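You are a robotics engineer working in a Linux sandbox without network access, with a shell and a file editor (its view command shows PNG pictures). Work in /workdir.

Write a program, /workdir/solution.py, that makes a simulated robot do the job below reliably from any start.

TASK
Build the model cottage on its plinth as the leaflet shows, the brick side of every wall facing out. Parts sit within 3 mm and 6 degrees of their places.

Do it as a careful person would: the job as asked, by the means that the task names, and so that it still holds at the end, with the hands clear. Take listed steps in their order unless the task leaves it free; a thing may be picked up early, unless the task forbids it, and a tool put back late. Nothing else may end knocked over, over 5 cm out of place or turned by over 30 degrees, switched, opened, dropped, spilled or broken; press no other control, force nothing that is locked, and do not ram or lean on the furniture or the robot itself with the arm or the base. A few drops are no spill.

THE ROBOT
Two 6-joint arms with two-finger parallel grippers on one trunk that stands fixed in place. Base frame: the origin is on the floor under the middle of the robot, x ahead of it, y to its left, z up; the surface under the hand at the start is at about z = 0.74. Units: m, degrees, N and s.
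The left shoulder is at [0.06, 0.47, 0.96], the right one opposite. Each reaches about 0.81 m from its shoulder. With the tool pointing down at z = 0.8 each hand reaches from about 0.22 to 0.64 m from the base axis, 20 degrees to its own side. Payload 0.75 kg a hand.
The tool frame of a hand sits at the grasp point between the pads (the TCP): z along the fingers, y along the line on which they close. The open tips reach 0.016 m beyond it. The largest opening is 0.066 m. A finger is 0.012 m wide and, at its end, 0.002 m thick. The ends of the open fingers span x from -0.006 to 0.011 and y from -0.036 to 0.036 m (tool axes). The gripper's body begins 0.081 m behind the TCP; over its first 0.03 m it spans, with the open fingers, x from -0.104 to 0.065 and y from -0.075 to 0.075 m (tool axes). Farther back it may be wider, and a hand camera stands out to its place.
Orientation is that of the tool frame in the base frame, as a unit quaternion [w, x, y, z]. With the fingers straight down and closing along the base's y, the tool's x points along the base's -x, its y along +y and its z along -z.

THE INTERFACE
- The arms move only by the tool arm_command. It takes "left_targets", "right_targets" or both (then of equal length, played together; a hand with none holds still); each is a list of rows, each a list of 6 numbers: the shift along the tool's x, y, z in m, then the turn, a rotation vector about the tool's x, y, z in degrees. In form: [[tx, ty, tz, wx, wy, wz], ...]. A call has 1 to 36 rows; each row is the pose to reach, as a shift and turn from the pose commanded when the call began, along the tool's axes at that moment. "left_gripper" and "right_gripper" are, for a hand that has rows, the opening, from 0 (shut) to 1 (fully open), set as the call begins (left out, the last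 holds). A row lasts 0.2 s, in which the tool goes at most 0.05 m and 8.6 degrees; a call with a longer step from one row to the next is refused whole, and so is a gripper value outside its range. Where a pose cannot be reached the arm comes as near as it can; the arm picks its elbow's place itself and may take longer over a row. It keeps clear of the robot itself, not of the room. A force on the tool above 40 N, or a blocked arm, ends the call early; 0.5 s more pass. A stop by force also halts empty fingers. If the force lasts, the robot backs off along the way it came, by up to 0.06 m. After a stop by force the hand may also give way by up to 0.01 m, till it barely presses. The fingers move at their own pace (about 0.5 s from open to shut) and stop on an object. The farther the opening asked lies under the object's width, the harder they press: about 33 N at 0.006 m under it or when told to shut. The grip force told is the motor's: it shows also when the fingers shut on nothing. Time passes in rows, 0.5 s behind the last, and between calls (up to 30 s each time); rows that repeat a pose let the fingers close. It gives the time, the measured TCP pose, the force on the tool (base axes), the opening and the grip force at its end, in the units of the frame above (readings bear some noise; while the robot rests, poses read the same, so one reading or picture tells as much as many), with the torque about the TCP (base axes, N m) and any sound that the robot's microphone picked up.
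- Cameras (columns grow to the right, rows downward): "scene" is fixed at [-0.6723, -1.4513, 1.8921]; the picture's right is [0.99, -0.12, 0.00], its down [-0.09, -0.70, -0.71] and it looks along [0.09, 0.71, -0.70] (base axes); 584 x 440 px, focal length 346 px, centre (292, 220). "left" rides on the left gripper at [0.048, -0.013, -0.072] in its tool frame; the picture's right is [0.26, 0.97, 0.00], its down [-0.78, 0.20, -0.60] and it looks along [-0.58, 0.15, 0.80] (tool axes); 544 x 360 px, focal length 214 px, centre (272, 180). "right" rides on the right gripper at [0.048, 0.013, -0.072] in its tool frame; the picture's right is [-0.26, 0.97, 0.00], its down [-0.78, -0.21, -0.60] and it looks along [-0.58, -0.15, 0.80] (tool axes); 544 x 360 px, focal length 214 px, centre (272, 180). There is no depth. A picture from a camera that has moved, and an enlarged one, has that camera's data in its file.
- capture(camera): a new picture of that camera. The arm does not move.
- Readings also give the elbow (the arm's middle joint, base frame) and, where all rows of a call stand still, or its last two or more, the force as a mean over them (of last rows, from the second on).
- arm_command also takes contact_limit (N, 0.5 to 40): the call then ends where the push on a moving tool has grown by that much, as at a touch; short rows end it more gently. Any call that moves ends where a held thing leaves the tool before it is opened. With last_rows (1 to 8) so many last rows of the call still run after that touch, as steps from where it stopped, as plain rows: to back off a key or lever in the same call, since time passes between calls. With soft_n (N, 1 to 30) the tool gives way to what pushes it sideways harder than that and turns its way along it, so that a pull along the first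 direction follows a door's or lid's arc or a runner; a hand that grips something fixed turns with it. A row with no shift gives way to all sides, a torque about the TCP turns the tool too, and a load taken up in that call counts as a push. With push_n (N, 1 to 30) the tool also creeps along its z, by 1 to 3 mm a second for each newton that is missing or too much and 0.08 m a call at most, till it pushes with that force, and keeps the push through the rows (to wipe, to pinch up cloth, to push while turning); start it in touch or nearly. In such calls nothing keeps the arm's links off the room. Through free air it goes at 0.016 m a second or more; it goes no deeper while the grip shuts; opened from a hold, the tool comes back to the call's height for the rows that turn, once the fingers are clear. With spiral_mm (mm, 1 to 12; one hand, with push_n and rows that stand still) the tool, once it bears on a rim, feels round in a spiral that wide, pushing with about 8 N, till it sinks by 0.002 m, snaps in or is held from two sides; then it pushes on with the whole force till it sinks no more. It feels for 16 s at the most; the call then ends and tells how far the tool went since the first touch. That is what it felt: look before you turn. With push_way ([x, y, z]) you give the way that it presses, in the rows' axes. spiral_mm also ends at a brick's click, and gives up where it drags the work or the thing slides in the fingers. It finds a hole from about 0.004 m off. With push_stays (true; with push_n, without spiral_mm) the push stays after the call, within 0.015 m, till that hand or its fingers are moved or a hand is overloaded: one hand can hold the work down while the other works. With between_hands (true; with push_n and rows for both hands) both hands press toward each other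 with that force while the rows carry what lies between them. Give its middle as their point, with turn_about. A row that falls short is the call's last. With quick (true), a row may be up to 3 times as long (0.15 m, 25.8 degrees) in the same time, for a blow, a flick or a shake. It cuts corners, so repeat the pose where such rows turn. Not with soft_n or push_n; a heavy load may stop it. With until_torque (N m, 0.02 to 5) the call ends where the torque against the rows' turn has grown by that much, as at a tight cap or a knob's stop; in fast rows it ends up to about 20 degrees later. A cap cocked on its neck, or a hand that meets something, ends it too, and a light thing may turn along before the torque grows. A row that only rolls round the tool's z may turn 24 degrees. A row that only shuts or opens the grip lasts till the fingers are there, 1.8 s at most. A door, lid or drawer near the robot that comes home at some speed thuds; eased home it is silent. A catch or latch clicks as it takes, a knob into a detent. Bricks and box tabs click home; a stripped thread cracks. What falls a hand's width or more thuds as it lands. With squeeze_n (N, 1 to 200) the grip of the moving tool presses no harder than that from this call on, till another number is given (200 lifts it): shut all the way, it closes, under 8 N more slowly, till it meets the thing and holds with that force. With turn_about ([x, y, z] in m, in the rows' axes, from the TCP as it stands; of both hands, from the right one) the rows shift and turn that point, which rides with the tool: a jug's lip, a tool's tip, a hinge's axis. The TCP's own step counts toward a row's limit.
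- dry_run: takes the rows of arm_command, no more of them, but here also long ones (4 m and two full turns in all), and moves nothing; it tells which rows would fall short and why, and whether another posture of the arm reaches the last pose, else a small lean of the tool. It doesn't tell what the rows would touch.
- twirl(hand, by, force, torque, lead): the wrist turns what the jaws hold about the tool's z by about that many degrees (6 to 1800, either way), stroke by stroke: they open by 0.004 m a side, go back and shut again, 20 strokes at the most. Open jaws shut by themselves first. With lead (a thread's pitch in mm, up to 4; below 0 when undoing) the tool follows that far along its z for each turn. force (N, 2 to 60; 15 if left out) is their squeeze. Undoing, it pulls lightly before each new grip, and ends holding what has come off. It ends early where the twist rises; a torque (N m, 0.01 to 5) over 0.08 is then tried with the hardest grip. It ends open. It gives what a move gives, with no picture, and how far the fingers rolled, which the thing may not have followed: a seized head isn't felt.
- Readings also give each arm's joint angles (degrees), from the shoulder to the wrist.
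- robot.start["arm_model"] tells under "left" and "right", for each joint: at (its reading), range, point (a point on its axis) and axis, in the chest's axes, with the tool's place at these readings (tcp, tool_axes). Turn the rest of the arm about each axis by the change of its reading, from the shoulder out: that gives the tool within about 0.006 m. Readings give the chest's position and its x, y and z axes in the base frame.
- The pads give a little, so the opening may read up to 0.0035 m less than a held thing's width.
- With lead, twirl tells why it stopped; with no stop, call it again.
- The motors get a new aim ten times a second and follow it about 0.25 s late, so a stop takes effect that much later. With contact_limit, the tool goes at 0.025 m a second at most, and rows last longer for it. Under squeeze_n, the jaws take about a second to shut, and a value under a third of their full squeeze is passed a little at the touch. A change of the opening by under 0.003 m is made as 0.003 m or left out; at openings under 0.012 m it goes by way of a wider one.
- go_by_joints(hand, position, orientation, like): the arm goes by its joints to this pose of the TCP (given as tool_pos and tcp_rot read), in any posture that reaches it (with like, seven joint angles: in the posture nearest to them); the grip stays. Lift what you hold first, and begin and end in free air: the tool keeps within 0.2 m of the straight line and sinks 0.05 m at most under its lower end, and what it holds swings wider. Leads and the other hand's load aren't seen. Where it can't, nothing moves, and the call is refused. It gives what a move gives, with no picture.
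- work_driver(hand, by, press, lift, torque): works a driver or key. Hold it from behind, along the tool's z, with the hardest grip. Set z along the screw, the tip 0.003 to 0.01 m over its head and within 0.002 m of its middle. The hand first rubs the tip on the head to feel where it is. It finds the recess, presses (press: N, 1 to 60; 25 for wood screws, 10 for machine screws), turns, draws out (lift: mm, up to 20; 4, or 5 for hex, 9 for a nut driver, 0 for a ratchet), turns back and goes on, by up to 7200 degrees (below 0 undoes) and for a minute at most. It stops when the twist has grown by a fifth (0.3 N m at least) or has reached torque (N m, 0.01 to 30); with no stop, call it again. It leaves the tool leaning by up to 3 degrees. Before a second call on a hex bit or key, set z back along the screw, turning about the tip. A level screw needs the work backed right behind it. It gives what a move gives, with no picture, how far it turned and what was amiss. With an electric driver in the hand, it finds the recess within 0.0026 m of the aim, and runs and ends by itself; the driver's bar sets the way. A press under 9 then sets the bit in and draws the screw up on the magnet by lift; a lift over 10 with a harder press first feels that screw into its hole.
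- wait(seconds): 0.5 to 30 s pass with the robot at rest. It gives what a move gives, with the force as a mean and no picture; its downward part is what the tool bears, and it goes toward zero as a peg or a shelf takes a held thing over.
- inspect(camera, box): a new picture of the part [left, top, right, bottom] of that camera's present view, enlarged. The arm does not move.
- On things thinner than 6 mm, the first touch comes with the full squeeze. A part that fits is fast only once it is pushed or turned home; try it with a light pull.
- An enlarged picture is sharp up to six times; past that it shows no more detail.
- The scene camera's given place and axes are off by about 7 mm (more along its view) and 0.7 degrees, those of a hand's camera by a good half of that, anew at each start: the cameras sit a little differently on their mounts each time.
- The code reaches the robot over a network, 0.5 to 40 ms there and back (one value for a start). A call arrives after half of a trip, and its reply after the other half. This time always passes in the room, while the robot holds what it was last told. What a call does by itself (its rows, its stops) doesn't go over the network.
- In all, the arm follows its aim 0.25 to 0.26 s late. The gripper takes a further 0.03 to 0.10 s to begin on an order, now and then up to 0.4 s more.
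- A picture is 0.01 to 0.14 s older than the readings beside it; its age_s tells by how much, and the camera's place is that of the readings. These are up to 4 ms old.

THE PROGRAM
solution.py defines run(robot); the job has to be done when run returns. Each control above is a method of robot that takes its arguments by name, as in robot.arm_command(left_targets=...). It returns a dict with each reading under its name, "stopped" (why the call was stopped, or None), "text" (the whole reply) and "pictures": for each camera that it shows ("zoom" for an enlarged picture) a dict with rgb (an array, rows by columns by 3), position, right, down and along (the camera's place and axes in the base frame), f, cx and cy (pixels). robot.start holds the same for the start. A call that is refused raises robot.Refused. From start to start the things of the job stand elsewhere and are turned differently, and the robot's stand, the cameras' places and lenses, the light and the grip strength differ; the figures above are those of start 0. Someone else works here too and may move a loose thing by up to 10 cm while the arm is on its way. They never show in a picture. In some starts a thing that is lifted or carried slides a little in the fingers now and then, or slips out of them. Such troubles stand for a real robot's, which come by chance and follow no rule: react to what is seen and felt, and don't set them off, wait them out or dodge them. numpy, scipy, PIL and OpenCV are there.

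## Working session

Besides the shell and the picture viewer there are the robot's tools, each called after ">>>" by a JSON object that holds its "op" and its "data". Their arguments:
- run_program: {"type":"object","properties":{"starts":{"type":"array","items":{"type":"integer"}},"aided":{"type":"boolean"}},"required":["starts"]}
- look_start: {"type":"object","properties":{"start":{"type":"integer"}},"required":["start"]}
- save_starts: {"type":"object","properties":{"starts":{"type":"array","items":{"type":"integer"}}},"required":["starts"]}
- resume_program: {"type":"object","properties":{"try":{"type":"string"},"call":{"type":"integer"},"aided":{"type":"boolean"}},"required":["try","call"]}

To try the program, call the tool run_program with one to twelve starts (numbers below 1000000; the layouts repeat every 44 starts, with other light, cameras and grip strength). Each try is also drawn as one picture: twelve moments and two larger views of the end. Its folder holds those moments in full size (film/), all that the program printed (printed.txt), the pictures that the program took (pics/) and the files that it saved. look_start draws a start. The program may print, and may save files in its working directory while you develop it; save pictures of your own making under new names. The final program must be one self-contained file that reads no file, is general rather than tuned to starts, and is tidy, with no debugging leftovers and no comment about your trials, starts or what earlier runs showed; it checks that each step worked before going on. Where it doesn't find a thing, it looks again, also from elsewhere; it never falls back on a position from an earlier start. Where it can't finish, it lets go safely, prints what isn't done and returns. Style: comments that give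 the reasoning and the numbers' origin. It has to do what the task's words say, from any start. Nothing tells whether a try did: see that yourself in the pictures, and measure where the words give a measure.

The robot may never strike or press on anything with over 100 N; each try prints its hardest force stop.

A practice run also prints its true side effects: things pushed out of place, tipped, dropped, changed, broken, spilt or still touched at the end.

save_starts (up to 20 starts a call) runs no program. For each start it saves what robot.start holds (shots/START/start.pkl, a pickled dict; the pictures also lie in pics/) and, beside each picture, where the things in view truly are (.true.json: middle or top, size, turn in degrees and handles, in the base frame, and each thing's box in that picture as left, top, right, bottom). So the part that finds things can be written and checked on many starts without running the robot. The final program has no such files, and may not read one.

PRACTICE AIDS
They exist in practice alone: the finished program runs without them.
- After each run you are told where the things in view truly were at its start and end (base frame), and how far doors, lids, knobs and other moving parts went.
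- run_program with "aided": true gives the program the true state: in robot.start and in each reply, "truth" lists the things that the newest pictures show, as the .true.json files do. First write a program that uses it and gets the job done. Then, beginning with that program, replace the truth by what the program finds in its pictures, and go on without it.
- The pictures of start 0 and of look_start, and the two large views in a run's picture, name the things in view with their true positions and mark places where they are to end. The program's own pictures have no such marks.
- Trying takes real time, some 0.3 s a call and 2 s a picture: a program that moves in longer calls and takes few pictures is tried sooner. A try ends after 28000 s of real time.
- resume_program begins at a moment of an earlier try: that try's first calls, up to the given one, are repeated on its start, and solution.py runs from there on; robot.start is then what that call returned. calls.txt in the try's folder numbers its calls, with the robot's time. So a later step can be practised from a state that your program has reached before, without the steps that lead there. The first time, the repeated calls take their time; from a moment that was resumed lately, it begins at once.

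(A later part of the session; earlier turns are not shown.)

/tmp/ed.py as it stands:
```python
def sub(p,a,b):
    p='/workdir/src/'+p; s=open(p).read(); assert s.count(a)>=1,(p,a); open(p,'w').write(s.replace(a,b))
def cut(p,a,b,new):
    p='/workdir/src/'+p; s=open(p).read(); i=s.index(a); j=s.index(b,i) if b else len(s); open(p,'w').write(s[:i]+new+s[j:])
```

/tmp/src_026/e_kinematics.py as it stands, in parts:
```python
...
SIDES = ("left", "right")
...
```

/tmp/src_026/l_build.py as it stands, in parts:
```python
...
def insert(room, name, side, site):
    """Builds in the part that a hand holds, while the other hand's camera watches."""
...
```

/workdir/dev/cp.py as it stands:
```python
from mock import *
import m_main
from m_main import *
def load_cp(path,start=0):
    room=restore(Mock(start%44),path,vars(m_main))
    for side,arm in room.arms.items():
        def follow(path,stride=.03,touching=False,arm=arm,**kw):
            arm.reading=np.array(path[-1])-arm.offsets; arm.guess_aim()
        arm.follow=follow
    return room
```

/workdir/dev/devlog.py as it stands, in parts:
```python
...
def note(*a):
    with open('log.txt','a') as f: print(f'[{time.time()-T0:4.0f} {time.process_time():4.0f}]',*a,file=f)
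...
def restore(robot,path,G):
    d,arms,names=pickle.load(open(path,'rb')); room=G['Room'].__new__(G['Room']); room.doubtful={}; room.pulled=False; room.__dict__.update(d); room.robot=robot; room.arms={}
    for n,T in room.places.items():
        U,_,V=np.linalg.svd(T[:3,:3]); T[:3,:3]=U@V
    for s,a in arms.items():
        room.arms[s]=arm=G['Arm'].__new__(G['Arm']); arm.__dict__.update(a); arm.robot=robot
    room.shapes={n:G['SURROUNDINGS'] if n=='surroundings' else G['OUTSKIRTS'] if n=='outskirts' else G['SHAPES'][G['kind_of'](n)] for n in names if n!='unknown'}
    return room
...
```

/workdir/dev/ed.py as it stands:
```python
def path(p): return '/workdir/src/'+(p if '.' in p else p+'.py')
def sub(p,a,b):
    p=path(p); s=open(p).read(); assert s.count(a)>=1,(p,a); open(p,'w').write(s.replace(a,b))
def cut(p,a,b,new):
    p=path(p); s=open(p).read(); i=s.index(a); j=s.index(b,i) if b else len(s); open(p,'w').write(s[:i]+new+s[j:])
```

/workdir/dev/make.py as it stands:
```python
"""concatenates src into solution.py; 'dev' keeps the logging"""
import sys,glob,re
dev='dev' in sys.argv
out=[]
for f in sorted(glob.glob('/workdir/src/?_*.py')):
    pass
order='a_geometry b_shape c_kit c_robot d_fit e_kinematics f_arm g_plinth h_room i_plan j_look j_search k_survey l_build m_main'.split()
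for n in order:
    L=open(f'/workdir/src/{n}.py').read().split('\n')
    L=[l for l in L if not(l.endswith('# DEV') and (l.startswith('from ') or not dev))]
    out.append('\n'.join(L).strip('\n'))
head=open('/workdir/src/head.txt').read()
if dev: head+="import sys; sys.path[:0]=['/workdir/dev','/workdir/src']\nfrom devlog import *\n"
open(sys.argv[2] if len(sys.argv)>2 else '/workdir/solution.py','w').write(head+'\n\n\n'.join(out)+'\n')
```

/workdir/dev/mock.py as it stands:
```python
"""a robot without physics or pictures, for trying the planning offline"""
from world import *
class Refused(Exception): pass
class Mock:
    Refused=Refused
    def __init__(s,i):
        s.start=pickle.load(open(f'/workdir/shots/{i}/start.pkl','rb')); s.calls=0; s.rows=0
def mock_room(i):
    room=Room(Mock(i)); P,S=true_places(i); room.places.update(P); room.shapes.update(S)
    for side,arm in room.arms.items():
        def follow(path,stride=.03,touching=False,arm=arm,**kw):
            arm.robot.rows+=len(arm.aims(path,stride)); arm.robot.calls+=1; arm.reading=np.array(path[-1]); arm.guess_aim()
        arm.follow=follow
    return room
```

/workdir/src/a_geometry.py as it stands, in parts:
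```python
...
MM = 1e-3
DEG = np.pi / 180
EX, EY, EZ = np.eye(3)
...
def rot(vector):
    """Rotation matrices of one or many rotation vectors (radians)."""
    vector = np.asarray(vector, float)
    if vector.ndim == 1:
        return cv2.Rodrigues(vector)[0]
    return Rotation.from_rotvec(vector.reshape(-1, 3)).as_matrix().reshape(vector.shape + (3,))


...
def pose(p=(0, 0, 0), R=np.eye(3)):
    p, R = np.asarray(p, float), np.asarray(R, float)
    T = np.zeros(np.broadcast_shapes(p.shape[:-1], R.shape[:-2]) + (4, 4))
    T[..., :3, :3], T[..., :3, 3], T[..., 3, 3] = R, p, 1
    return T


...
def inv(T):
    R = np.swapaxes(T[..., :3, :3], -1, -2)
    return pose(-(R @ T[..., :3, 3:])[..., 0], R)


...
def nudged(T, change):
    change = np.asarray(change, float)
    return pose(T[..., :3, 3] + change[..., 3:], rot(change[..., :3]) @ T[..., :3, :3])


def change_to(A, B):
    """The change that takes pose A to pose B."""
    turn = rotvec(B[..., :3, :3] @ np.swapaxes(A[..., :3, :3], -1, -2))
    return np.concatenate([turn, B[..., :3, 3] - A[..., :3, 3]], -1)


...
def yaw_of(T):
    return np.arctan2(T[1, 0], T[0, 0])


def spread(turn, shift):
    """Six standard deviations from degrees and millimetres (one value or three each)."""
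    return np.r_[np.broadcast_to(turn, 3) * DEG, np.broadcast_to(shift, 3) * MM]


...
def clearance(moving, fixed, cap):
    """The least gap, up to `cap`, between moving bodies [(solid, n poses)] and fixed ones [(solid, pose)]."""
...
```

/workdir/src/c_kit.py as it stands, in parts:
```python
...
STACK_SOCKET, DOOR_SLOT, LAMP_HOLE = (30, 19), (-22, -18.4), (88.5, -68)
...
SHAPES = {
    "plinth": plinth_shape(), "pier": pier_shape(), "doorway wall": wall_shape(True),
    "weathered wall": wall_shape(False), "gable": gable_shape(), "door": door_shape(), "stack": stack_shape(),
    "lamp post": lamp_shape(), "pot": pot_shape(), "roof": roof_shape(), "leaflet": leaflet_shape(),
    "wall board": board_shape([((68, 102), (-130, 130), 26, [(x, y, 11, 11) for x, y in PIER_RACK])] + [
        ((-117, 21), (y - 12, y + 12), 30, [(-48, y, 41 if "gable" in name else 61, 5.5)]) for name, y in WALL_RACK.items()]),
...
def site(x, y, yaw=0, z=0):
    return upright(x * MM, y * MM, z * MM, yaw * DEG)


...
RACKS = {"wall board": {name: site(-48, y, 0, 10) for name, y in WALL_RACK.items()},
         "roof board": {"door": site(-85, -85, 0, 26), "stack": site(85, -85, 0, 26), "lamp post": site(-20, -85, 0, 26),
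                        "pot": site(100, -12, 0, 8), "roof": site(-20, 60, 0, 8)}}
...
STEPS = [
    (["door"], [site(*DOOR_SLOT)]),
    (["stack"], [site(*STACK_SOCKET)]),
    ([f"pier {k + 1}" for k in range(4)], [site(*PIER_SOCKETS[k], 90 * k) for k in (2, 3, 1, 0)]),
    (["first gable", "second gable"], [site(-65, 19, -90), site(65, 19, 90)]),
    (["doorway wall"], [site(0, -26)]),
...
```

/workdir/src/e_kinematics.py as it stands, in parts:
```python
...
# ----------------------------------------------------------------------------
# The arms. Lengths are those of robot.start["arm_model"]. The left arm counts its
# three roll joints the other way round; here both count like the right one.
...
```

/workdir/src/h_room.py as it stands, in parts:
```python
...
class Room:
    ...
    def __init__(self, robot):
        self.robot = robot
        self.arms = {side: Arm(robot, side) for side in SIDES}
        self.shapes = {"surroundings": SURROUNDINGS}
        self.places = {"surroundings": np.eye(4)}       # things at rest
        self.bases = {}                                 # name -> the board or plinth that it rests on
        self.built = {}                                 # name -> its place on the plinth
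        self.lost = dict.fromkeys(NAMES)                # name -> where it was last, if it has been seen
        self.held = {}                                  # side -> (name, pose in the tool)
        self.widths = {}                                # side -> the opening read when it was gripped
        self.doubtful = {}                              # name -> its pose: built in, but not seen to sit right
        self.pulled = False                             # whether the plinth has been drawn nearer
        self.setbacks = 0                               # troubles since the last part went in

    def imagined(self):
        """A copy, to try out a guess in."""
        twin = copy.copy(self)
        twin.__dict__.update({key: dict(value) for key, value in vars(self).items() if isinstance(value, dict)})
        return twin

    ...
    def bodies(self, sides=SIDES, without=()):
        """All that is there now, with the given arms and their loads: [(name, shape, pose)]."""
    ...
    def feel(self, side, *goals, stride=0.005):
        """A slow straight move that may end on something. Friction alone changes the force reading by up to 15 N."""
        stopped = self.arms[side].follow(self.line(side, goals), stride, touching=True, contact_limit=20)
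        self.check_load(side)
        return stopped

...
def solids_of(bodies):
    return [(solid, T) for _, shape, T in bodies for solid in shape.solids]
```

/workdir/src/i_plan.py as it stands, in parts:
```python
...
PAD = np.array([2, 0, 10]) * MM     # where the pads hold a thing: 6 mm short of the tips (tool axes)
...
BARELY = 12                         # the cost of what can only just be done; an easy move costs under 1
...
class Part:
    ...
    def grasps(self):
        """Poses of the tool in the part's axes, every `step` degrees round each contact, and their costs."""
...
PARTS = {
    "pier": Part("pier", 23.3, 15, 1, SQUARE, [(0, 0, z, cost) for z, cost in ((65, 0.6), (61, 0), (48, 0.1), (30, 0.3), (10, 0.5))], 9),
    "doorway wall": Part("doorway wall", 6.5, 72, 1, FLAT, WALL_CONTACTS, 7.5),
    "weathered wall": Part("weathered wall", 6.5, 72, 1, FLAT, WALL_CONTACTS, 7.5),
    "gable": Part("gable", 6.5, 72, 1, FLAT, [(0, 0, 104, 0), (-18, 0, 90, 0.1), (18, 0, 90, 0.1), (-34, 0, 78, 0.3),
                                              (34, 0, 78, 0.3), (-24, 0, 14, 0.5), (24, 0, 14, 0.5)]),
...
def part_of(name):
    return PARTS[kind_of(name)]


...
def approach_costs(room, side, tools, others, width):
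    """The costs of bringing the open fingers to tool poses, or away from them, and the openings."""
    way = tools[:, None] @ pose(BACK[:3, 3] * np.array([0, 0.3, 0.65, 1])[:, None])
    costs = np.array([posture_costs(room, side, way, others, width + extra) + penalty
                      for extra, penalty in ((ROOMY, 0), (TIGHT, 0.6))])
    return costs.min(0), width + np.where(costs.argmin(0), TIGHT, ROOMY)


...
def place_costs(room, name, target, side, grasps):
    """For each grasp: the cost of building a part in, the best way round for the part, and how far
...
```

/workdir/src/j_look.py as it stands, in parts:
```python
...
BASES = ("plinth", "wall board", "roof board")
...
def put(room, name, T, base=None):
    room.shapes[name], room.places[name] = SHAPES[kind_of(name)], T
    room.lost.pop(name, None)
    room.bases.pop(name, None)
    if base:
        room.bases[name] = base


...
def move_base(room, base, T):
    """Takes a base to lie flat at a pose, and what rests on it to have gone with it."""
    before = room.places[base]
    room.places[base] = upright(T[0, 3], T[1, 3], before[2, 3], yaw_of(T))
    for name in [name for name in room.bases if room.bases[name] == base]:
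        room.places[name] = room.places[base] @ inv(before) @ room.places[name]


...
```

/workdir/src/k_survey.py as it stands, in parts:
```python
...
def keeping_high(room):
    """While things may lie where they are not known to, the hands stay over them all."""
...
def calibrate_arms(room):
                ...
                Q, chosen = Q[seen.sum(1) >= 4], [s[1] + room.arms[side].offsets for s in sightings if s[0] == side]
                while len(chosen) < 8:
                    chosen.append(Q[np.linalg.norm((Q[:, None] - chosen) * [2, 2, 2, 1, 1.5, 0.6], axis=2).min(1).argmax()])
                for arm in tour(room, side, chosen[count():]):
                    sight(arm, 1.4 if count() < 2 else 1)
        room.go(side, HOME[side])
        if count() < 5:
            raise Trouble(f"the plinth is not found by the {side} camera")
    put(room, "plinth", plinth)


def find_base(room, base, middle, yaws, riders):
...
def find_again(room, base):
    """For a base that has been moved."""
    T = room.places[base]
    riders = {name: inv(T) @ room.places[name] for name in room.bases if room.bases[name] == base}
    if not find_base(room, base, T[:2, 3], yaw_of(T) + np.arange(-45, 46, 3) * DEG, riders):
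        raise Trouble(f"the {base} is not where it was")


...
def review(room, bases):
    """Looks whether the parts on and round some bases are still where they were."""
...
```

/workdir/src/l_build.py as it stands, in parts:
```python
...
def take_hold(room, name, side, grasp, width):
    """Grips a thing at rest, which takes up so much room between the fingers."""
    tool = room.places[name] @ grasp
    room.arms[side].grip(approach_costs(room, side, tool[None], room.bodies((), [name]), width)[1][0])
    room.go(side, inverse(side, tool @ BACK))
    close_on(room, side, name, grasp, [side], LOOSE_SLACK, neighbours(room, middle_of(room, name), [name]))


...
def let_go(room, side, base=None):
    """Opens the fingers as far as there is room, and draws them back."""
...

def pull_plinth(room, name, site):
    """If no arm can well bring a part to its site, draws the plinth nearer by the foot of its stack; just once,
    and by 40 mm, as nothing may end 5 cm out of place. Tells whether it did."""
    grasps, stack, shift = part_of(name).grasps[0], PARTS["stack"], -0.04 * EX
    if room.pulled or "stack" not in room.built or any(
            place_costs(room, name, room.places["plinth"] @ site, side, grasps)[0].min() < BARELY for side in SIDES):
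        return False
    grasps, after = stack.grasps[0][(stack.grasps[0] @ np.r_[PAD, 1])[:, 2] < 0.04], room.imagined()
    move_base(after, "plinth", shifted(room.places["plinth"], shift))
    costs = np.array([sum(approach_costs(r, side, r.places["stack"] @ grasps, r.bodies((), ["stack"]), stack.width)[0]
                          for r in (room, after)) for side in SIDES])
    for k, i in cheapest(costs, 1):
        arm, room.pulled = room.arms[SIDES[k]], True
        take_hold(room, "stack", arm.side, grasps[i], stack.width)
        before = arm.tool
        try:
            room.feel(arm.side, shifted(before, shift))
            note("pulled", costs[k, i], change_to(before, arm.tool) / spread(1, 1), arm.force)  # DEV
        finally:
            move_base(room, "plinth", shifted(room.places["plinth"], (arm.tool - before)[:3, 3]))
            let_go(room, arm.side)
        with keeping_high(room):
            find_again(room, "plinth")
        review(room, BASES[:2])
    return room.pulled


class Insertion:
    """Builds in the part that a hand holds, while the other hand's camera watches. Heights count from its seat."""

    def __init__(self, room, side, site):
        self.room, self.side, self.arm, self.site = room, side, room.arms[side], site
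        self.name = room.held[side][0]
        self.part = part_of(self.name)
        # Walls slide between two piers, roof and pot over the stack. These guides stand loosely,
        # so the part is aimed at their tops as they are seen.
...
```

```bash
cd /workdir/dev; cat > u3.py <<'E'
from cp import *
room=mock_room(12); P0=room.places['plinth']
print({k:(room.places[k][:2,3].round(3),round(yaw_of(room.places[k])/DEG)) for k in BASES})
print([np.round(j['range']) for j in room.robot.start['arm_model']['right']['joints']] if 'joints' in room.robot.start['arm_model']['right'] else room.robot.start['arm_model']['right'])
for n in [n for n in room.places if 'pier' in n]: del room.places[n]
G=PARTS['pier'].grasps[0]
for turn in (0,-8,-16,8,16):
  line=f'{turn:4d} '
  for L,a in [(0,0)]+[(.042,a) for a in (0,20,40,60,-20,-40)]:
    P=room.places['plinth']=pose(P0[:3,3]-L*rot(EZ*a*DEG)[:,0],rot(EZ*turn*DEG)@P0[:3,:3]); put(room,'stack',P@site(*STACK_SOCKET))
    c=[place_costs(room,'pier 1',P@STEPS[2][1][0],side,G)[0].min() for side in SIDES]
    gap=clearance(solids_of([(0,SHAPES['plinth'],P[None])]),solids_of([b for b in room.bodies(()) if 'board' in b[0]]),.05)[0]
    line+=f'| {a:3d}: {c[0]:4.1f} {c[1]:4.1f} g{gap/MM:3.0f} '
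  print(line,flush=True)
E
OMP_NUM_THREADS=1 python u3.py
```

```text
{'plinth': (array([0.55, 0.06]), -87), 'wall board': (array([0.51, 0.34]), -90), 'roof board': (array([ 0.5 , -0.21]), -94)}
{'at': [52.29, 18.89, 0.0, 68.26, 0.0, 93.61, 52.12], 'range': [[-175.0, 175.0], [-104.0, 70.0], [0.0, 0.0], [2.0, 178.0], [-175.0, 175.0], [-105.0, 126.0], [-175.0, 175.0]], 'point': [[0.06, -0.47, -0.0481], [0.06, -0.47, 0.0], [0.06, -0.47, 0.0], [0.1539, -0.3486, 0.2646], [0.276, -0.1906, 0.2745], [0.3371, -0.1115, 0.2795], [0.3363, -0.1126, 0.1748]], 'axis': [[0.0, 0.0, 1.0], [-0.7912, 0.6116, 0.0], [0.0, 0.0, 0.0], [-0.7912, 0.6116, 0.0], [0.6109, 0.7902, 0.0498], [-0.7912, 0.6116, 0.0], [-0.0082, -0.0105, -0.9999]], 'slides': [False, False, False, False, False, False, False], 'tcp': [0.3356, -0.1136, 0.0798], 'tool_axes': [[-1.0, -0.0021, 0.0074], [-0.0022, 0.9999, -0.0105], [-0.0074, -0.0105, -0.9999]]}
   0 |   0:  inf  inf g 29 |   0:  inf  inf g 26 |  20:  inf 23.2 g 12 |  40:  inf 23.4 g -0 |  60:  inf  inf g -8 | -20:  inf  inf g 29 | -40:  inf  inf g 17 
  -8 |   0:  inf  inf g 37 |   0:  inf  0.8 g 34 |  20:  inf  0.5 g 20 |  40:  inf  0.5 g  8 |  60:  inf  0.8 g -0 | -20:  inf  1.3 g 27 | -40:  inf  3.9 g 14 
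 -16 |   0:  inf  1.0 g 27 |   0:  inf  0.3 g 24 |  20:  inf  0.3 g 10 |  40:  inf  0.3 g -2 |  60:  inf  0.3 g -8 | -20:  inf  0.4 g 17 | -40:  inf  0.5 g  4 
   8 |   0:  inf  inf g 20 |   0:  inf  inf g 17 |  20:  inf  inf g  3 |  40:  inf  inf g -8 |  60:  inf  inf g -8 | -20:  inf  inf g 19 | -40:  inf  inf g  7 
  16 |   0:  inf  inf g 14 |   0:  inf  inf g 11 |  20:  inf  inf g -3 |  40:  inf  inf g -8 |  60:  inf  inf g -8 | -20:  inf  inf g 11 | -40:  inf  inf g -1 
```

```bash
cd /workdir; cat > /tmp/e.py <<'E'
import sys; sys.path.insert(0,'/workdir/dev')
from ed import *
cut('l_build','def pull_plinth(','class Insertion','''def turn_plinth(room, name, site):
    """If no arm can well bring a part to its site, turns the plinth and draws it nearer, by the foot of its
    stack: to 18 degrees and 25 mm from where it first lay at the most. Tells whether it did."""
    def reach(state):
        return min(place_costs(state, name, state.places["plinth"] @ site, side, part_of(name).grasps[0])[0].min() for side in SIDES)

    if "stack" not in room.built or reach(room) < BARELY:
        return False
    stack, options = PARTS["stack"], []
    grasps = stack.grasps[0][(stack.grasps[0] @ np.r_[PAD, 1])[:, 2] < 0.04]
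    for turn, shift in itertools.product((-18, 18), (0, -25)):
        after = room.imagined()
        move_base(after, "plinth", nudged(room.first_plinth, spread((0, 0, turn), (shift, 0, 0))))
        gap = clearance(solids_of([(None, SHAPES["plinth"], after.places["plinth"][None])]),
                        solids_of([body for body in room.bodies(()) if body[0] in RACKS]), 0.01)[0]
        for side in SIDES if gap > 5 * MM else ():
            costs = sum(approach_costs(state, side, state.places["stack"] @ grasps, state.bodies((), ["stack"]), stack.width)[0]
                        for state in (room, after))
            options.append((costs.min() + reach(after), side, grasps[costs.argmin()], after.places["plinth"]))
    cost, side, grasp, goal = min(options, key=lambda option: option[0], default=[np.inf] * 4)
    note("turn plinth", [round(o[0], 1) for o in options])  # DEV
    if cost < BARELY:
        take_hold(room, "stack", side, grasp, stack.width)
        riding = inv(room.arms[side].tool) @ room.places["plinth"]
        try:
            room.feel(side, goal @ inv(riding))
            note("turned", change_to(goal @ inv(riding), room.arms[side].tool) / spread(1, 1), room.arms[side].force)  # DEV
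        finally:
            move_base(room, "plinth", room.arms[side].tool @ riding)
            let_go(room, side)
        with keeping_high(room):
            find_again(room, "plinth")
            note("plinth off its goal", change_to(goal, room.places["plinth"]) / spread(1, 1))  # DEV
        review(room, BASES[:2])
    return cost < BARELY


''')
sub('m_main','pull_plinth','turn_plinth')
sub('h_room','''        self.pulled = False                             # whether the plinth has been drawn nearer
''','''        self.first_plinth = None                        # the pose that the plinth was found at
''')
sub('k_survey','''    put(room, "plinth", plinth)
''','''    put(room, "plinth", plinth)
    room.first_plinth = plinth
''')
sub('../dev/devlog.py',"room.pulled=False;","room.first_plinth=d['places'].get('plinth');")
E
python /tmp/e.py; cd dev; cat > u4.py <<'E'
from cp import *
for turn,sh in ((-18,0),(-18,-25),(-13,-20)):
    room=mock_room(12); P=room.places['plinth']=nudged(room.places['plinth'],spread((0,0,turn),(sh,0,0)))
    for n in [n for n in room.places if 'pier' in n]: del room.places[n]
    line=''
    for names,sites in STEPS:
        for n,s in zip(names,sites):
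            c=[place_costs(room,n,P@s,side,part_of(n).grasps[0])[0].min() for side in SIDES]
            line+=f'{n[:6]} {min(c):.1f}  '; put(room,n,P@s)
    print(turn,sh,line,flush=True)
E
OMP_NUM_THREADS=1 python u4.py; cd ..; python dev/make.py dev; echo /workdir/runs/026_start40/cp/220.pkl > dev/resume.txt; grep checkpoint runs/026_start40/log.txt | head -12
```

```text
-18 0 door 0.3  stack 0.4  pier 1 0.7  pier 2 0.4  pier 3 0.2  pier 4 0.1  first  0.2  second 0.6  doorwa 1.3  weathe 5.2  roof 0.7  lamp p 0.1  pot 0.9  
-18 -25 door 0.1  stack 0.2  pier 1 0.4  pier 2 0.3  pier 3 0.1  pier 4 0.0  first  0.1  second 0.6  doorwa 0.4  weathe 4.8  roof 0.5  lamp p 0.1  pot 0.8  
-13 -20 door 0.1  stack 0.4  pier 1 0.7  pier 2 0.3  pier 3 0.2  pier 4 0.0  first  0.1  second 0.6  doorwa 0.4  weathe 5.2  roof 0.6  lamp p 0.1  pot 0.9  
[ 447   88] checkpoint 110 before door
[ 467   89] checkpoint 117 holding door
[ 500   90] checkpoint 129 before stack
[ 515   91] checkpoint 136 holding stack
[ 540   93] checkpoint 147 before pier 1
[ 582   95] checkpoint 164 holding pier 2
[ 608   97] checkpoint 175 before pier 1
[ 638  100] checkpoint 184 holding pier 1
[ 677  102] checkpoint 197 before pier 3
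[ 695  103] checkpoint 204 holding pier 3
[ 748  108] checkpoint 220 before pier 4
[ 748  108] checkpoint 220 trouble
```

>>> {"op": "run_program", "data": {"starts": [56,83,84,48,50,62,78,85], "aided": true}}

```text
start 56: the program ran to its end; ended at 1101 s after 316 calls; force stops 0; side effects: none; picture: runs/029_start56/film.png
truly, at the start (base frame, m): cottage plinth middle [0.548, 0.056, 0.753], turned -87.0 degrees; corner pier middle [0.372, 0.148, 0.752], turned -23.0 degrees; corner pier middle [0.474, 0.25, 0.794], turned -90.0 degrees; corner pier middle [0.468, 0.173, 0.771], turned 179.0 degrees; corner pier middle [0.676, 0.315, 0.783], turned 96.0 degrees; doorway wall middle [0.395, 0.383, 0.786], turned -90.0 degrees; weathered wall middle [0.46, 0.383, 0.786], turned -90.0 degrees; gable wall middle [0.535, 0.383, 0.81], turned -90.0 degrees; gable wall middle [0.61, 0.383, 0.81], turned -90.0 degrees; model door middle [0.42, -0.118, 0.79], turned -94.0 degrees; chimney stack middle [0.407, -0.287, 0.839], turned -94.0 degrees; model lamp post middle [0.415, -0.182, 0.799], turned -94.0 degrees; slate roof middle [0.56, -0.193, 0.784], turned -94.0 degrees; chimney pot middle [0.479, -0.308, 0.76], turned -94.0 degrees; wall parts board middle [0.51, 0.335, 0.755], turned -90.0 degrees; roof parts board middle [0.498, -0.209, 0.753], turned -94.0 degrees
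truly, at the end (base frame, m): cottage plinth middle [0.548, 0.056, 0.753], turned -87.0 degrees; corner pier middle [0.372, 0.148, 0.752], turned -23.0 degrees; corner pier middle [0.474, 0.25, 0.794], turned -90.0 degrees; corner pier middle [0.468, 0.173, 0.771], turned 179.0 degrees; corner pier middle [0.676, 0.315, 0.783], turned 96.0 degrees; doorway wall middle [0.395, 0.383, 0.786], turned -90.0 degrees; weathered wall middle [0.46, 0.383, 0.786], turned -90.0 degrees; gable wall middle [0.535, 0.383, 0.81], turned -90.0 degrees; gable wall middle [0.61, 0.383, 0.81], turned -90.0 degrees; model door middle [0.528, 0.077, 0.79], turned -88.0 degrees; chimney stack middle [0.567, 0.027, 0.84], turned -177.0 degrees; model lamp post middle [0.415, -0.182, 0.799], turned -94.0 degrees; slate roof middle [0.56, -0.193, 0.784], turned -94.0 degrees; chimney pot middle [0.479, -0.308, 0.76], turned -94.0 degrees; folded t-shirt middle [0.52, -0.513, 0.771], turned -89.0 degrees
Trouble: no arm can both take the pier 1 and build it in.
Trouble: no arm can both take the pier 1 and build it in.
Trouble: no arm can both take the pier 1 and build it in.
Trouble: no arm can both take the pier 1 and build it in.
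Trouble: no arm can both take the pier 1 and build it in.
Trouble: no arm can both take the pier 1 and build it in.
Not built in: pier 1, pier 2, pier 3, pier 4, first gable, second gable, doorway wall, weathered wall, roof, lamp post, pot.

start 83: the program ran to its end; ended at 1419 s after 486 calls; force stops 0; side effects: none; picture: runs/029_start83/film.png
truly, at the start (base frame, m): cottage plinth middle [0.471, -0.047, 0.753], turned -83.0 degrees; corner pier middle [0.394, 0.087, 0.768], turned 172.0 degrees; corner pier middle [0.424, 0.15, 0.794], turned -90.0 degrees; corner pier middle [0.477, 0.093, 0.783], turned 143.0 degrees; corner pier middle [0.67, 0.217, 0.752], turned -95.0 degrees; doorway wall middle [0.345, 0.283, 0.786], turned -90.0 degrees; weathered wall middle [0.41, 0.283, 0.786], turned -90.0 degrees; gable wall middle [0.485, 0.283, 0.81], turned -90.0 degrees; gable wall middle [0.56, 0.283, 0.81], turned -90.0 degrees; model door middle [0.363, -0.223, 0.79], turned -89.0 degrees; chimney stack middle [0.365, -0.393, 0.839], turned -89.0 degrees; model lamp post middle [0.363, -0.288, 0.799], turned -89.0 degrees; slate roof middle [0.508, -0.287, 0.784], turned -89.0 degrees; chimney pot middle [0.438, -0.407, 0.76], turned -89.0 degrees; roof parts board middle [0.449, -0.307, 0.753], turned -89.0 degrees; wall parts board middle [0.46, 0.235, 0.755], turned -90.0 degrees
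truly, at the end (base frame, m): cottage plinth middle [0.471, -0.047, 0.753], turned -83.0 degrees; corner pier middle [0.453, -0.115, 0.795], turned 7.0 degrees; corner pier middle [0.436, 0.014, 0.794], turned -82.0 degrees; corner pier middle [0.525, 0.026, 0.794], turned -173.0 degrees; corner pier middle [0.542, -0.104, 0.794], turned 98.0 degrees; doorway wall middle [0.445, -0.051, 0.802], turned -83.0 degrees; weathered wall middle [0.533, -0.04, 0.802], turned 98.0 degrees; gable wall middle [0.481, 0.02, 0.826], turned -172.0 degrees; gable wall middle [0.498, -0.11, 0.826], turned 7.0 degrees; model door middle [0.449, -0.028, 0.79], turned -83.0 degrees; chimney stack middle [0.493, -0.075, 0.84], turned -83.0 degrees; model lamp post middle [0.415, -0.143, 0.799], turned -82.0 degrees; slate roof middle [0.489, -0.045, 0.866], turned -82.0 degrees; chimney pot middle [0.493, -0.075, 0.931], turned -82.0 degrees; folded t-shirt middle [0.47, -0.613, 0.771], turned -89.0 degrees; folded t-shirt middle [0.478, -0.608, 0.75], turned -91.0 degrees
The cottage is built.

start 84: the program ran to its end; ended at 1844 s after 628 calls; force stops 0; side effects: none; picture: runs/029_start84/film.png
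truly, at the start (base frame, m): cottage plinth middle [0.492, -0.091, 0.753], turned -97.0 degrees; corner pier middle [0.349, -0.027, 0.752], turned -170.0 degrees; corner pier middle [0.424, 0.1, 0.794], turned -90.0 degrees; corner pier middle [0.478, 0.061, 0.76], turned 62.0 degrees; corner pier middle [0.663, 0.119, 0.752], turned -139.0 degrees; doorway wall middle [0.345, 0.233, 0.786], turned -90.0 degrees; weathered wall middle [0.41, 0.233, 0.786], turned -90.0 degrees; gable wall middle [0.485, 0.233, 0.81], turned -90.0 degrees; gable wall middle [0.56, 0.233, 0.81], turned -90.0 degrees; model door middle [0.368, -0.275, 0.79], turned -94.0 degrees; chimney stack middle [0.355, -0.444, 0.839], turned -94.0 degrees; model lamp post middle [0.363, -0.339, 0.799], turned -94.0 degrees; slate roof middle [0.508, -0.35, 0.784], turned -94.0 degrees; chimney pot middle [0.427, -0.465, 0.76], turned -94.0 degrees; roof parts board middle [0.447, -0.366, 0.753], turned -94.0 degrees; wall parts board middle [0.46, 0.185, 0.755], turned -90.0 degrees
truly, at the end (base frame, m): cottage plinth middle [0.492, -0.091, 0.753], turned -97.0 degrees; corner pier middle [0.547, -0.163, 0.794], turned 83.0 degrees; corner pier middle [0.562, -0.034, 0.794], turned 172.0 degrees; corner pier middle [0.457, -0.152, 0.794], turned -7.0 degrees; corner pier middle [0.473, -0.023, 0.794], turned -97.0 degrees; doorway wall middle [0.466, -0.087, 0.802], turned -97.0 degrees; weathered wall middle [0.554, -0.098, 0.802], turned 83.0 degrees; gable wall middle [0.517, -0.028, 0.826], turned 173.0 degrees; gable wall middle [0.501, -0.158, 0.826], turned -7.0 degrees; model door middle [0.476, -0.067, 0.79], turned -97.0 degrees; chimney stack middle [0.506, -0.123, 0.84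], turned -97.0 degrees; model lamp post middle [0.414, -0.17, 0.799], turned -96.0 degrees; slate roof middle [0.509, -0.093, 0.866], turned -97.0 degrees; chimney pot middle [0.506, -0.124, 0.931], turned -97.0 degrees; roof parts board middle [0.447, -0.366, 0.753], turned -94.0 degrees; folded t-shirt middle [0.47, -0.663, 0.771], turned -89.0 degrees
Trouble: the right hand met something on its way to the pier 1.
The cottage is built.

start 48: the program ran to its end; ended at 1986 s after 677 calls; force stops 0; side effects: none; picture: runs/029_start48/film.png
truly, at the start (base frame, m): cottage plinth middle [0.445, 0.006, 0.753], turned -95.0 degrees; corner pier middle [0.286, 0.097, 0.752], turned -18.0 degrees; corner pier middle [0.374, 0.2, 0.794], turned -90.0 degrees; corner pier middle [0.419, 0.138, 0.77], turned -19.0 degrees; corner pier middle [0.577, 0.186, 0.783], turned 134.0 degrees; doorway wall middle [0.295, 0.333, 0.786], turned -90.0 degrees; weathered wall middle [0.36, 0.333, 0.786], turned -90.0 degrees; gable wall middle [0.435, 0.333, 0.81], turned -90.0 degrees; gable wall middle [0.51, 0.333, 0.81], turned -90.0 degrees; model door middle [0.322, -0.176, 0.79], turned -90.0 degrees; chimney stack middle [0.322, -0.346, 0.839], turned -90.0 degrees; model lamp post middle [0.322, -0.241, 0.799], turned -90.0 degrees; slate roof middle [0.467, -0.241, 0.784], turned -90.0 degrees; chimney pot middle [0.395, -0.361, 0.76], turned -90.0 degrees; roof parts board middle [0.407, -0.261, 0.753], turned -90.0 degrees; wall parts board middle [0.41, 0.285, 0.755], turned -90.0 degrees
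truly, at the end (base frame, m): cottage plinth middle [0.445, 0.006, 0.753], turned -95.0 degrees; corner pier middle [0.412, -0.056, 0.794], turned -5.0 degrees; corner pier middle [0.424, 0.073, 0.794], turned -95.0 degrees; corner pier middle [0.502, -0.065, 0.795], turned 85.0 degrees; corner pier middle [0.513, 0.065, 0.794], turned 175.0 degrees; doorway wall middle [0.418, 0.008, 0.802], turned -95.0 degrees; weathered wall middle [0.507, -0.001, 0.802], turned 85.0 degrees; gable wall middle [0.468, 0.069, 0.826], turned 175.0 degrees; gable wall middle [0.456, -0.061, 0.826], turned -6.0 degrees; model door middle [0.428, 0.029, 0.79], turned -96.0 degrees; chimney stack middle [0.46, -0.024, 0.84], turned -95.0 degrees; model lamp post middle [0.369, -0.075, 0.799], turned -95.0 degrees; slate roof middle [0.462, 0.007, 0.866], turned -95.0 degrees; chimney pot middle [0.46, -0.023, 0.931], turned -94.0 degrees; folded t-shirt middle [0.42, -0.563, 0.771], turned -89.0 degrees; folded t-shirt middle [0.428, -0.558, 0.75], turned -91.0 degrees
Trouble: the left hand met something on its way to the doorway wall.
Trouble: the weathered wall does not sit right.
Trouble: the left hand shut to 0.0 mm, which is not the weathered wall.
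The cottage is built.

start 50: the program ran to its end; ended at 1544 s after 585 calls; force stops 0; side effects: none; picture: runs/029_start50/film.png
truly, at the start (base frame, m): cottage plinth middle [0.542, -0.107, 0.753], turned -91.0 degrees; corner pier middle [0.357, 0.051, 0.783], turned 134.0 degrees; corner pier middle [0.435, -0.008, 0.752], turned -8.0 degrees; corner pier middle [0.523, 0.042, 0.783], turned 117.0 degrees; corner pier middle [0.571, 0.021, 0.767], turned -18.0 degrees; doorway wall middle [0.395, 0.233, 0.786], turned -90.0 degrees; weathered wall middle [0.46, 0.233, 0.786], turned -90.0 degrees; gable wall middle [0.535, 0.233, 0.81], turned -90.0 degrees; gable wall middle [0.61, 0.233, 0.81], turned -90.0 degrees; model door middle [0.425, -0.27, 0.79], turned -90.0 degrees; chimney stack middle [0.425, -0.44, 0.839], turned -90.0 degrees; model lamp post middle [0.425, -0.335, 0.799], turned -90.0 degrees; slate roof middle [0.57, -0.335, 0.784], turned -90.0 degrees; chimney pot middle [0.498, -0.455, 0.76], turned -90.0 degrees; wall parts board middle [0.51, 0.185, 0.755], turned -90.0 degrees; roof parts board middle [0.51, -0.355, 0.753], turned -90.0 degrees
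truly, at the end (base frame, m): cottage plinth middle [0.543, -0.108, 0.753], turned -91.0 degrees; corner pier middle [0.605, -0.173, 0.794], turned 89.0 degrees; corner pier middle [0.606, -0.043, 0.794], turned 180.0 degrees; corner pier middle [0.516, -0.042, 0.794], turned -91.0 degrees; corner pier middle [0.515, -0.172, 0.794], turned 0.0 degrees; doorway wall middle [0.515, -0.108, 0.802], turned -90.0 degrees; weathered wall middle [0.606, -0.108, 0.802], turned 89.0 degrees; gable wall middle [0.561, -0.043, 0.826], turned 179.0 degrees; gable wall middle [0.56, -0.172, 0.826], turned -1.0 degrees; chimney stack middle [0.56, -0.138, 0.84], turned -90.0 degrees; model lamp post middle [0.474, -0.195, 0.799], turned -90.0 degrees; slate roof middle [0.561, -0.108, 0.866], turned -90.0 degrees; chimney pot middle [0.56, -0.138, 0.931], turned -90.0 degrees
The cottage is built.

start 62: the program ran to its end; ended at 1443 s after 550 calls; force stops 0; side effects: none; picture: runs/029_start62/film.png
truly, at the start (base frame, m): cottage plinth middle [0.443, 0.009, 0.753], turned -84.0 degrees; corner pier middle [0.302, 0.2, 0.794], turned -90.0 degrees; corner pier middle [0.41, 0.124, 0.773], turned 178.0 degrees; corner pier middle [0.361, 0.135, 0.77], turned -6.0 degrees; corner pier middle [0.584, 0.255, 0.783], turned -58.0 degrees; doorway wall middle [0.295, 0.333, 0.786], turned -90.0 degrees; weathered wall middle [0.36, 0.333, 0.786], turned -90.0 degrees; gable wall middle [0.435, 0.333, 0.81], turned -90.0 degrees; gable wall middle [0.51, 0.333, 0.81], turned -90.0 degrees; model door middle [0.333, -0.182, 0.79], turned -85.0 degrees; chimney stack middle [0.347, -0.352, 0.839], turned -85.0 degrees; model lamp post middle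 [0.339, -0.247, 0.799], turned -85.0 degrees; slate roof middle [0.483, -0.235, 0.784], turned -85.0 degrees; chimney pot middle [0.421, -0.36, 0.76], turned -85.0 degrees; roof parts board middle [0.425, -0.26, 0.753], turned -85.0 degrees; wall parts board middle [0.41, 0.285, 0.755], turned -90.0 degrees
truly, at the end (base frame, m): cottage plinth middle [0.443, 0.009, 0.753], turned -84.0 degrees; corner pier middle [0.5, 0.079, 0.794], turned -175.0 degrees; corner pier middle [0.423, -0.059, 0.795], turned 6.0 degrees; corner pier middle [0.513, -0.05, 0.794], turned 96.0 degrees; corner pier middle [0.41, 0.071, 0.794], turned -84.0 degrees; doorway wall middle [0.417, 0.006, 0.802], turned -84.0 degrees; weathered wall middle [0.506, 0.014, 0.802], turned 96.0 degrees; gable wall middle [0.454, 0.075, 0.826], turned -174.0 degrees; gable wall middle [0.469, -0.054, 0.826], turned 5.0 degrees; model door middle [0.423, 0.029, 0.79], turned -83.0 degrees; chimney stack middle [0.465, -0.019, 0.84], turned -84.0 degrees; model lamp post middle [0.384, -0.086, 0.799], turned -84.0 degrees; slate roof middle [0.461, 0.012, 0.866], turned -84.0 degrees; chimney pot middle [0.465, -0.02, 0.931], turned -83.0 degrees; folded t-shirt middle [0.42, -0.563, 0.771], turned -89.0 degrees; folded t-shirt middle [0.428, -0.558, 0.75], turned -91.0 degrees
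Trouble: the left hand met something on its way to the pier 4.
The cottage is built.

start 78: the program ran to its end; ended at 1340 s after 506 calls; force stops 0; side effects: none; picture: runs/029_start78/film.png
truly, at the start (base frame, m): cottage plinth middle [0.442, -0.039, 0.753], turned -100.0 degrees; corner pier middle [0.362, 0.158, 0.794], turned -90.0 degrees; corner pier middle [0.434, 0.09, 0.771], turned 80.0 degrees; corner pier middle [0.478, 0.096, 0.768], turned 3.0 degrees; corner pier middle [0.611, 0.082, 0.783], turned -20.0 degrees; doorway wall middle [0.354, 0.291, 0.786], turned -90.0 degrees; weathered wall middle [0.419, 0.291, 0.786], turned -90.0 degrees; gable wall middle [0.494, 0.292, 0.81], turned -90.0 degrees; gable wall middle [0.569, 0.292, 0.81], turned -90.0 degrees; model door middle [0.397, -0.22, 0.79], turned -93.0 degrees; chimney stack middle [0.387, -0.39, 0.839], turned -93.0 degrees; model lamp post middle [0.393, -0.285, 0.799], turned -93.0 degrees; slate roof middle [0.538, -0.293, 0.784], turned -93.0 degrees; chimney pot middle [0.459, -0.409, 0.76], turned -93.0 degrees; roof parts board middle [0.477, -0.31, 0.753], turned -93.0 degrees; wall parts board middle [0.469, 0.244, 0.755], turned -90.0 degrees
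truly, at the end (base frame, m): cottage plinth middle [0.442, -0.039, 0.753], turned -100.0 degrees; corner pier middle [0.515, 0.014, 0.795], turned 170.0 degrees; corner pier middle [0.493, -0.114, 0.795], turned 81.0 degrees; corner pier middle [0.405, -0.099, 0.794], turned -10.0 degrees; corner pier middle [0.426, 0.029, 0.794], turned -100.0 degrees; doorway wall middle [0.416, -0.035, 0.802], turned -99.0 degrees; weathered wall middle [0.504, -0.05, 0.802], turned 81.0 degrees; gable wall middle [0.47, 0.023, 0.826], turned 170.0 degrees; gable wall middle [0.448, -0.107, 0.826], turned -10.0 degrees; model door middle [0.427, -0.015, 0.79], turned -99.0 degrees; chimney stack middle [0.455, -0.072, 0.84], turned -98.0 degrees; model lamp post middle [0.36, -0.115, 0.799], turned -99.0 degrees; slate roof middle [0.459, -0.042, 0.866], turned -100.0 degrees; chimney pot middle [0.455, -0.072, 0.931], turned -99.0 degrees; folded t-shirt middle [0.47, -0.613, 0.771], turned -89.0 degrees; folded t-shirt middle [0.478, -0.608, 0.75], turned -91.0 degrees
The cottage is built.

start 85: the program ran to its end; ended at 2167 s after 738 calls; force stops 0; side effects: none; picture: runs/029_start85/film.png
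truly, at the start (base frame, m): cottage plinth middle [0.447, 0.023, 0.753], turned -95.0 degrees; corner pier middle [0.302, 0.217, 0.794], turned -93.0 degrees; corner pier middle [0.343, 0.144, 0.755], turned 87.0 degrees; corner pier middle [0.446, 0.209, 0.794], turned -93.0 degrees; corner pier middle [0.609, 0.255, 0.783], turned -80.0 degrees; doorway wall middle [0.302, 0.35, 0.786], turned -93.0 degrees; weathered wall middle [0.367, 0.346, 0.786], turned -93.0 degrees; gable wall middle [0.442, 0.342, 0.81], turned -93.0 degrees; gable wall middle [0.517, 0.339, 0.81], turned -93.0 degrees; model door middle [0.317, -0.164, 0.79], turned -94.0 degrees; chimney stack middle [0.306, -0.333, 0.839], turned -94.0 degrees; model lamp post middle [0.313, -0.228, 0.799], turned -94.0 degrees; slate roof middle [0.457, -0.238, 0.784], turned -94.0 degrees; chimney pot middle [0.378, -0.353, 0.76], turned -94.0 degrees; wall parts board middle [0.415, 0.296, 0.755], turned -93.0 degrees; roof parts board middle [0.396, -0.254, 0.753], turned -94.0 degrees
truly, at the end (base frame, m): cottage plinth middle [0.447, 0.023, 0.753], turned -95.0 degrees; corner pier middle [0.504, -0.047, 0.794], turned 85.0 degrees; corner pier middle [0.426, 0.09, 0.794], turned -95.0 degrees; corner pier middle [0.414, -0.039, 0.794], turned -5.0 degrees; doorway wall middle [0.42, 0.025, 0.802], turned -95.0 degrees; weathered wall middle [0.51, 0.018, 0.802], turned 85.0 degrees; gable wall middle [0.471, 0.087, 0.826], turned 175.0 degrees; gable wall middle [0.459, -0.043, 0.826], turned -6.0 degrees; chimney stack middle [0.463, -0.009, 0.84], turned 85.0 degrees; model lamp post middle [0.371, -0.058, 0.799], turned -96.0 degrees; slate roof middle [0.464, 0.021, 0.866],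 turned -95.0 degrees; chimney pot middle [0.462, -0.009, 0.931], turned -95.0 degrees; folded t-shirt middle [0.42, -0.563, 0.771], turned -89.0 degrees; folded t-shirt middle [0.429, -0.558, 0.75], turned -91.0 degrees; wall parts board middle [0.414, 0.296, 0.755], turned -93.0 degrees
Trouble: the pier 4 has shifted in the hand.
Trouble: the left hand met something on its way to the pier 2.
Trouble: no free way for the left arm.
Trouble: the roof has left the right hand.
The cottage is built.
```

```bash
cd /workdir; ls; ls runs | tail -12; wc -l src/*; grep -n "turn plinth" runs/029_start56/log.txt | head -20
```

```text
dev
pics
runs
shots
solution.py
src
start0
028_start4
028_start5
028_start7
028_start9
029_start48
029_start50
029_start56
029_start62
029_start78
029_start83
029_start84
029_start85
      0 src/__pycache__
    177 src/a_geometry.py
    115 src/b_shape.py
    293 src/c_kit.py
     42 src/c_robot.py
    327 src/d_fit.py
     71 src/e_kinematics.py
    166 src/f_arm.py
     53 src/g_plinth.py
    235 src/h_room.py
      8 src/head.txt
    238 src/i_plan.py
    186 src/j_look.py
    257 src/j_search.py
    231 src/k_survey.py
    277 src/l_build.py
    135 src/m_main.py
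   2811 total
100:[1070  196] turn plinth [inf, inf, inf, inf, inf, inf, inf, inf]
135:[1257  227] turn plinth [inf, inf, inf, inf, inf, inf, inf, inf]
170:[1427  260] turn plinth [inf, inf, inf, inf, inf, inf, inf, inf]
205:[1628  298] turn plinth [inf, inf, inf, inf, inf, inf, inf, inf]
240:[1767  327] turn plinth [inf, inf, inf, inf, inf, inf, inf, inf]
275:[1904  357] turn plinth [inf, inf, inf, inf, inf, inf, inf, inf]wc: src/__pycache__: Is a directory
```

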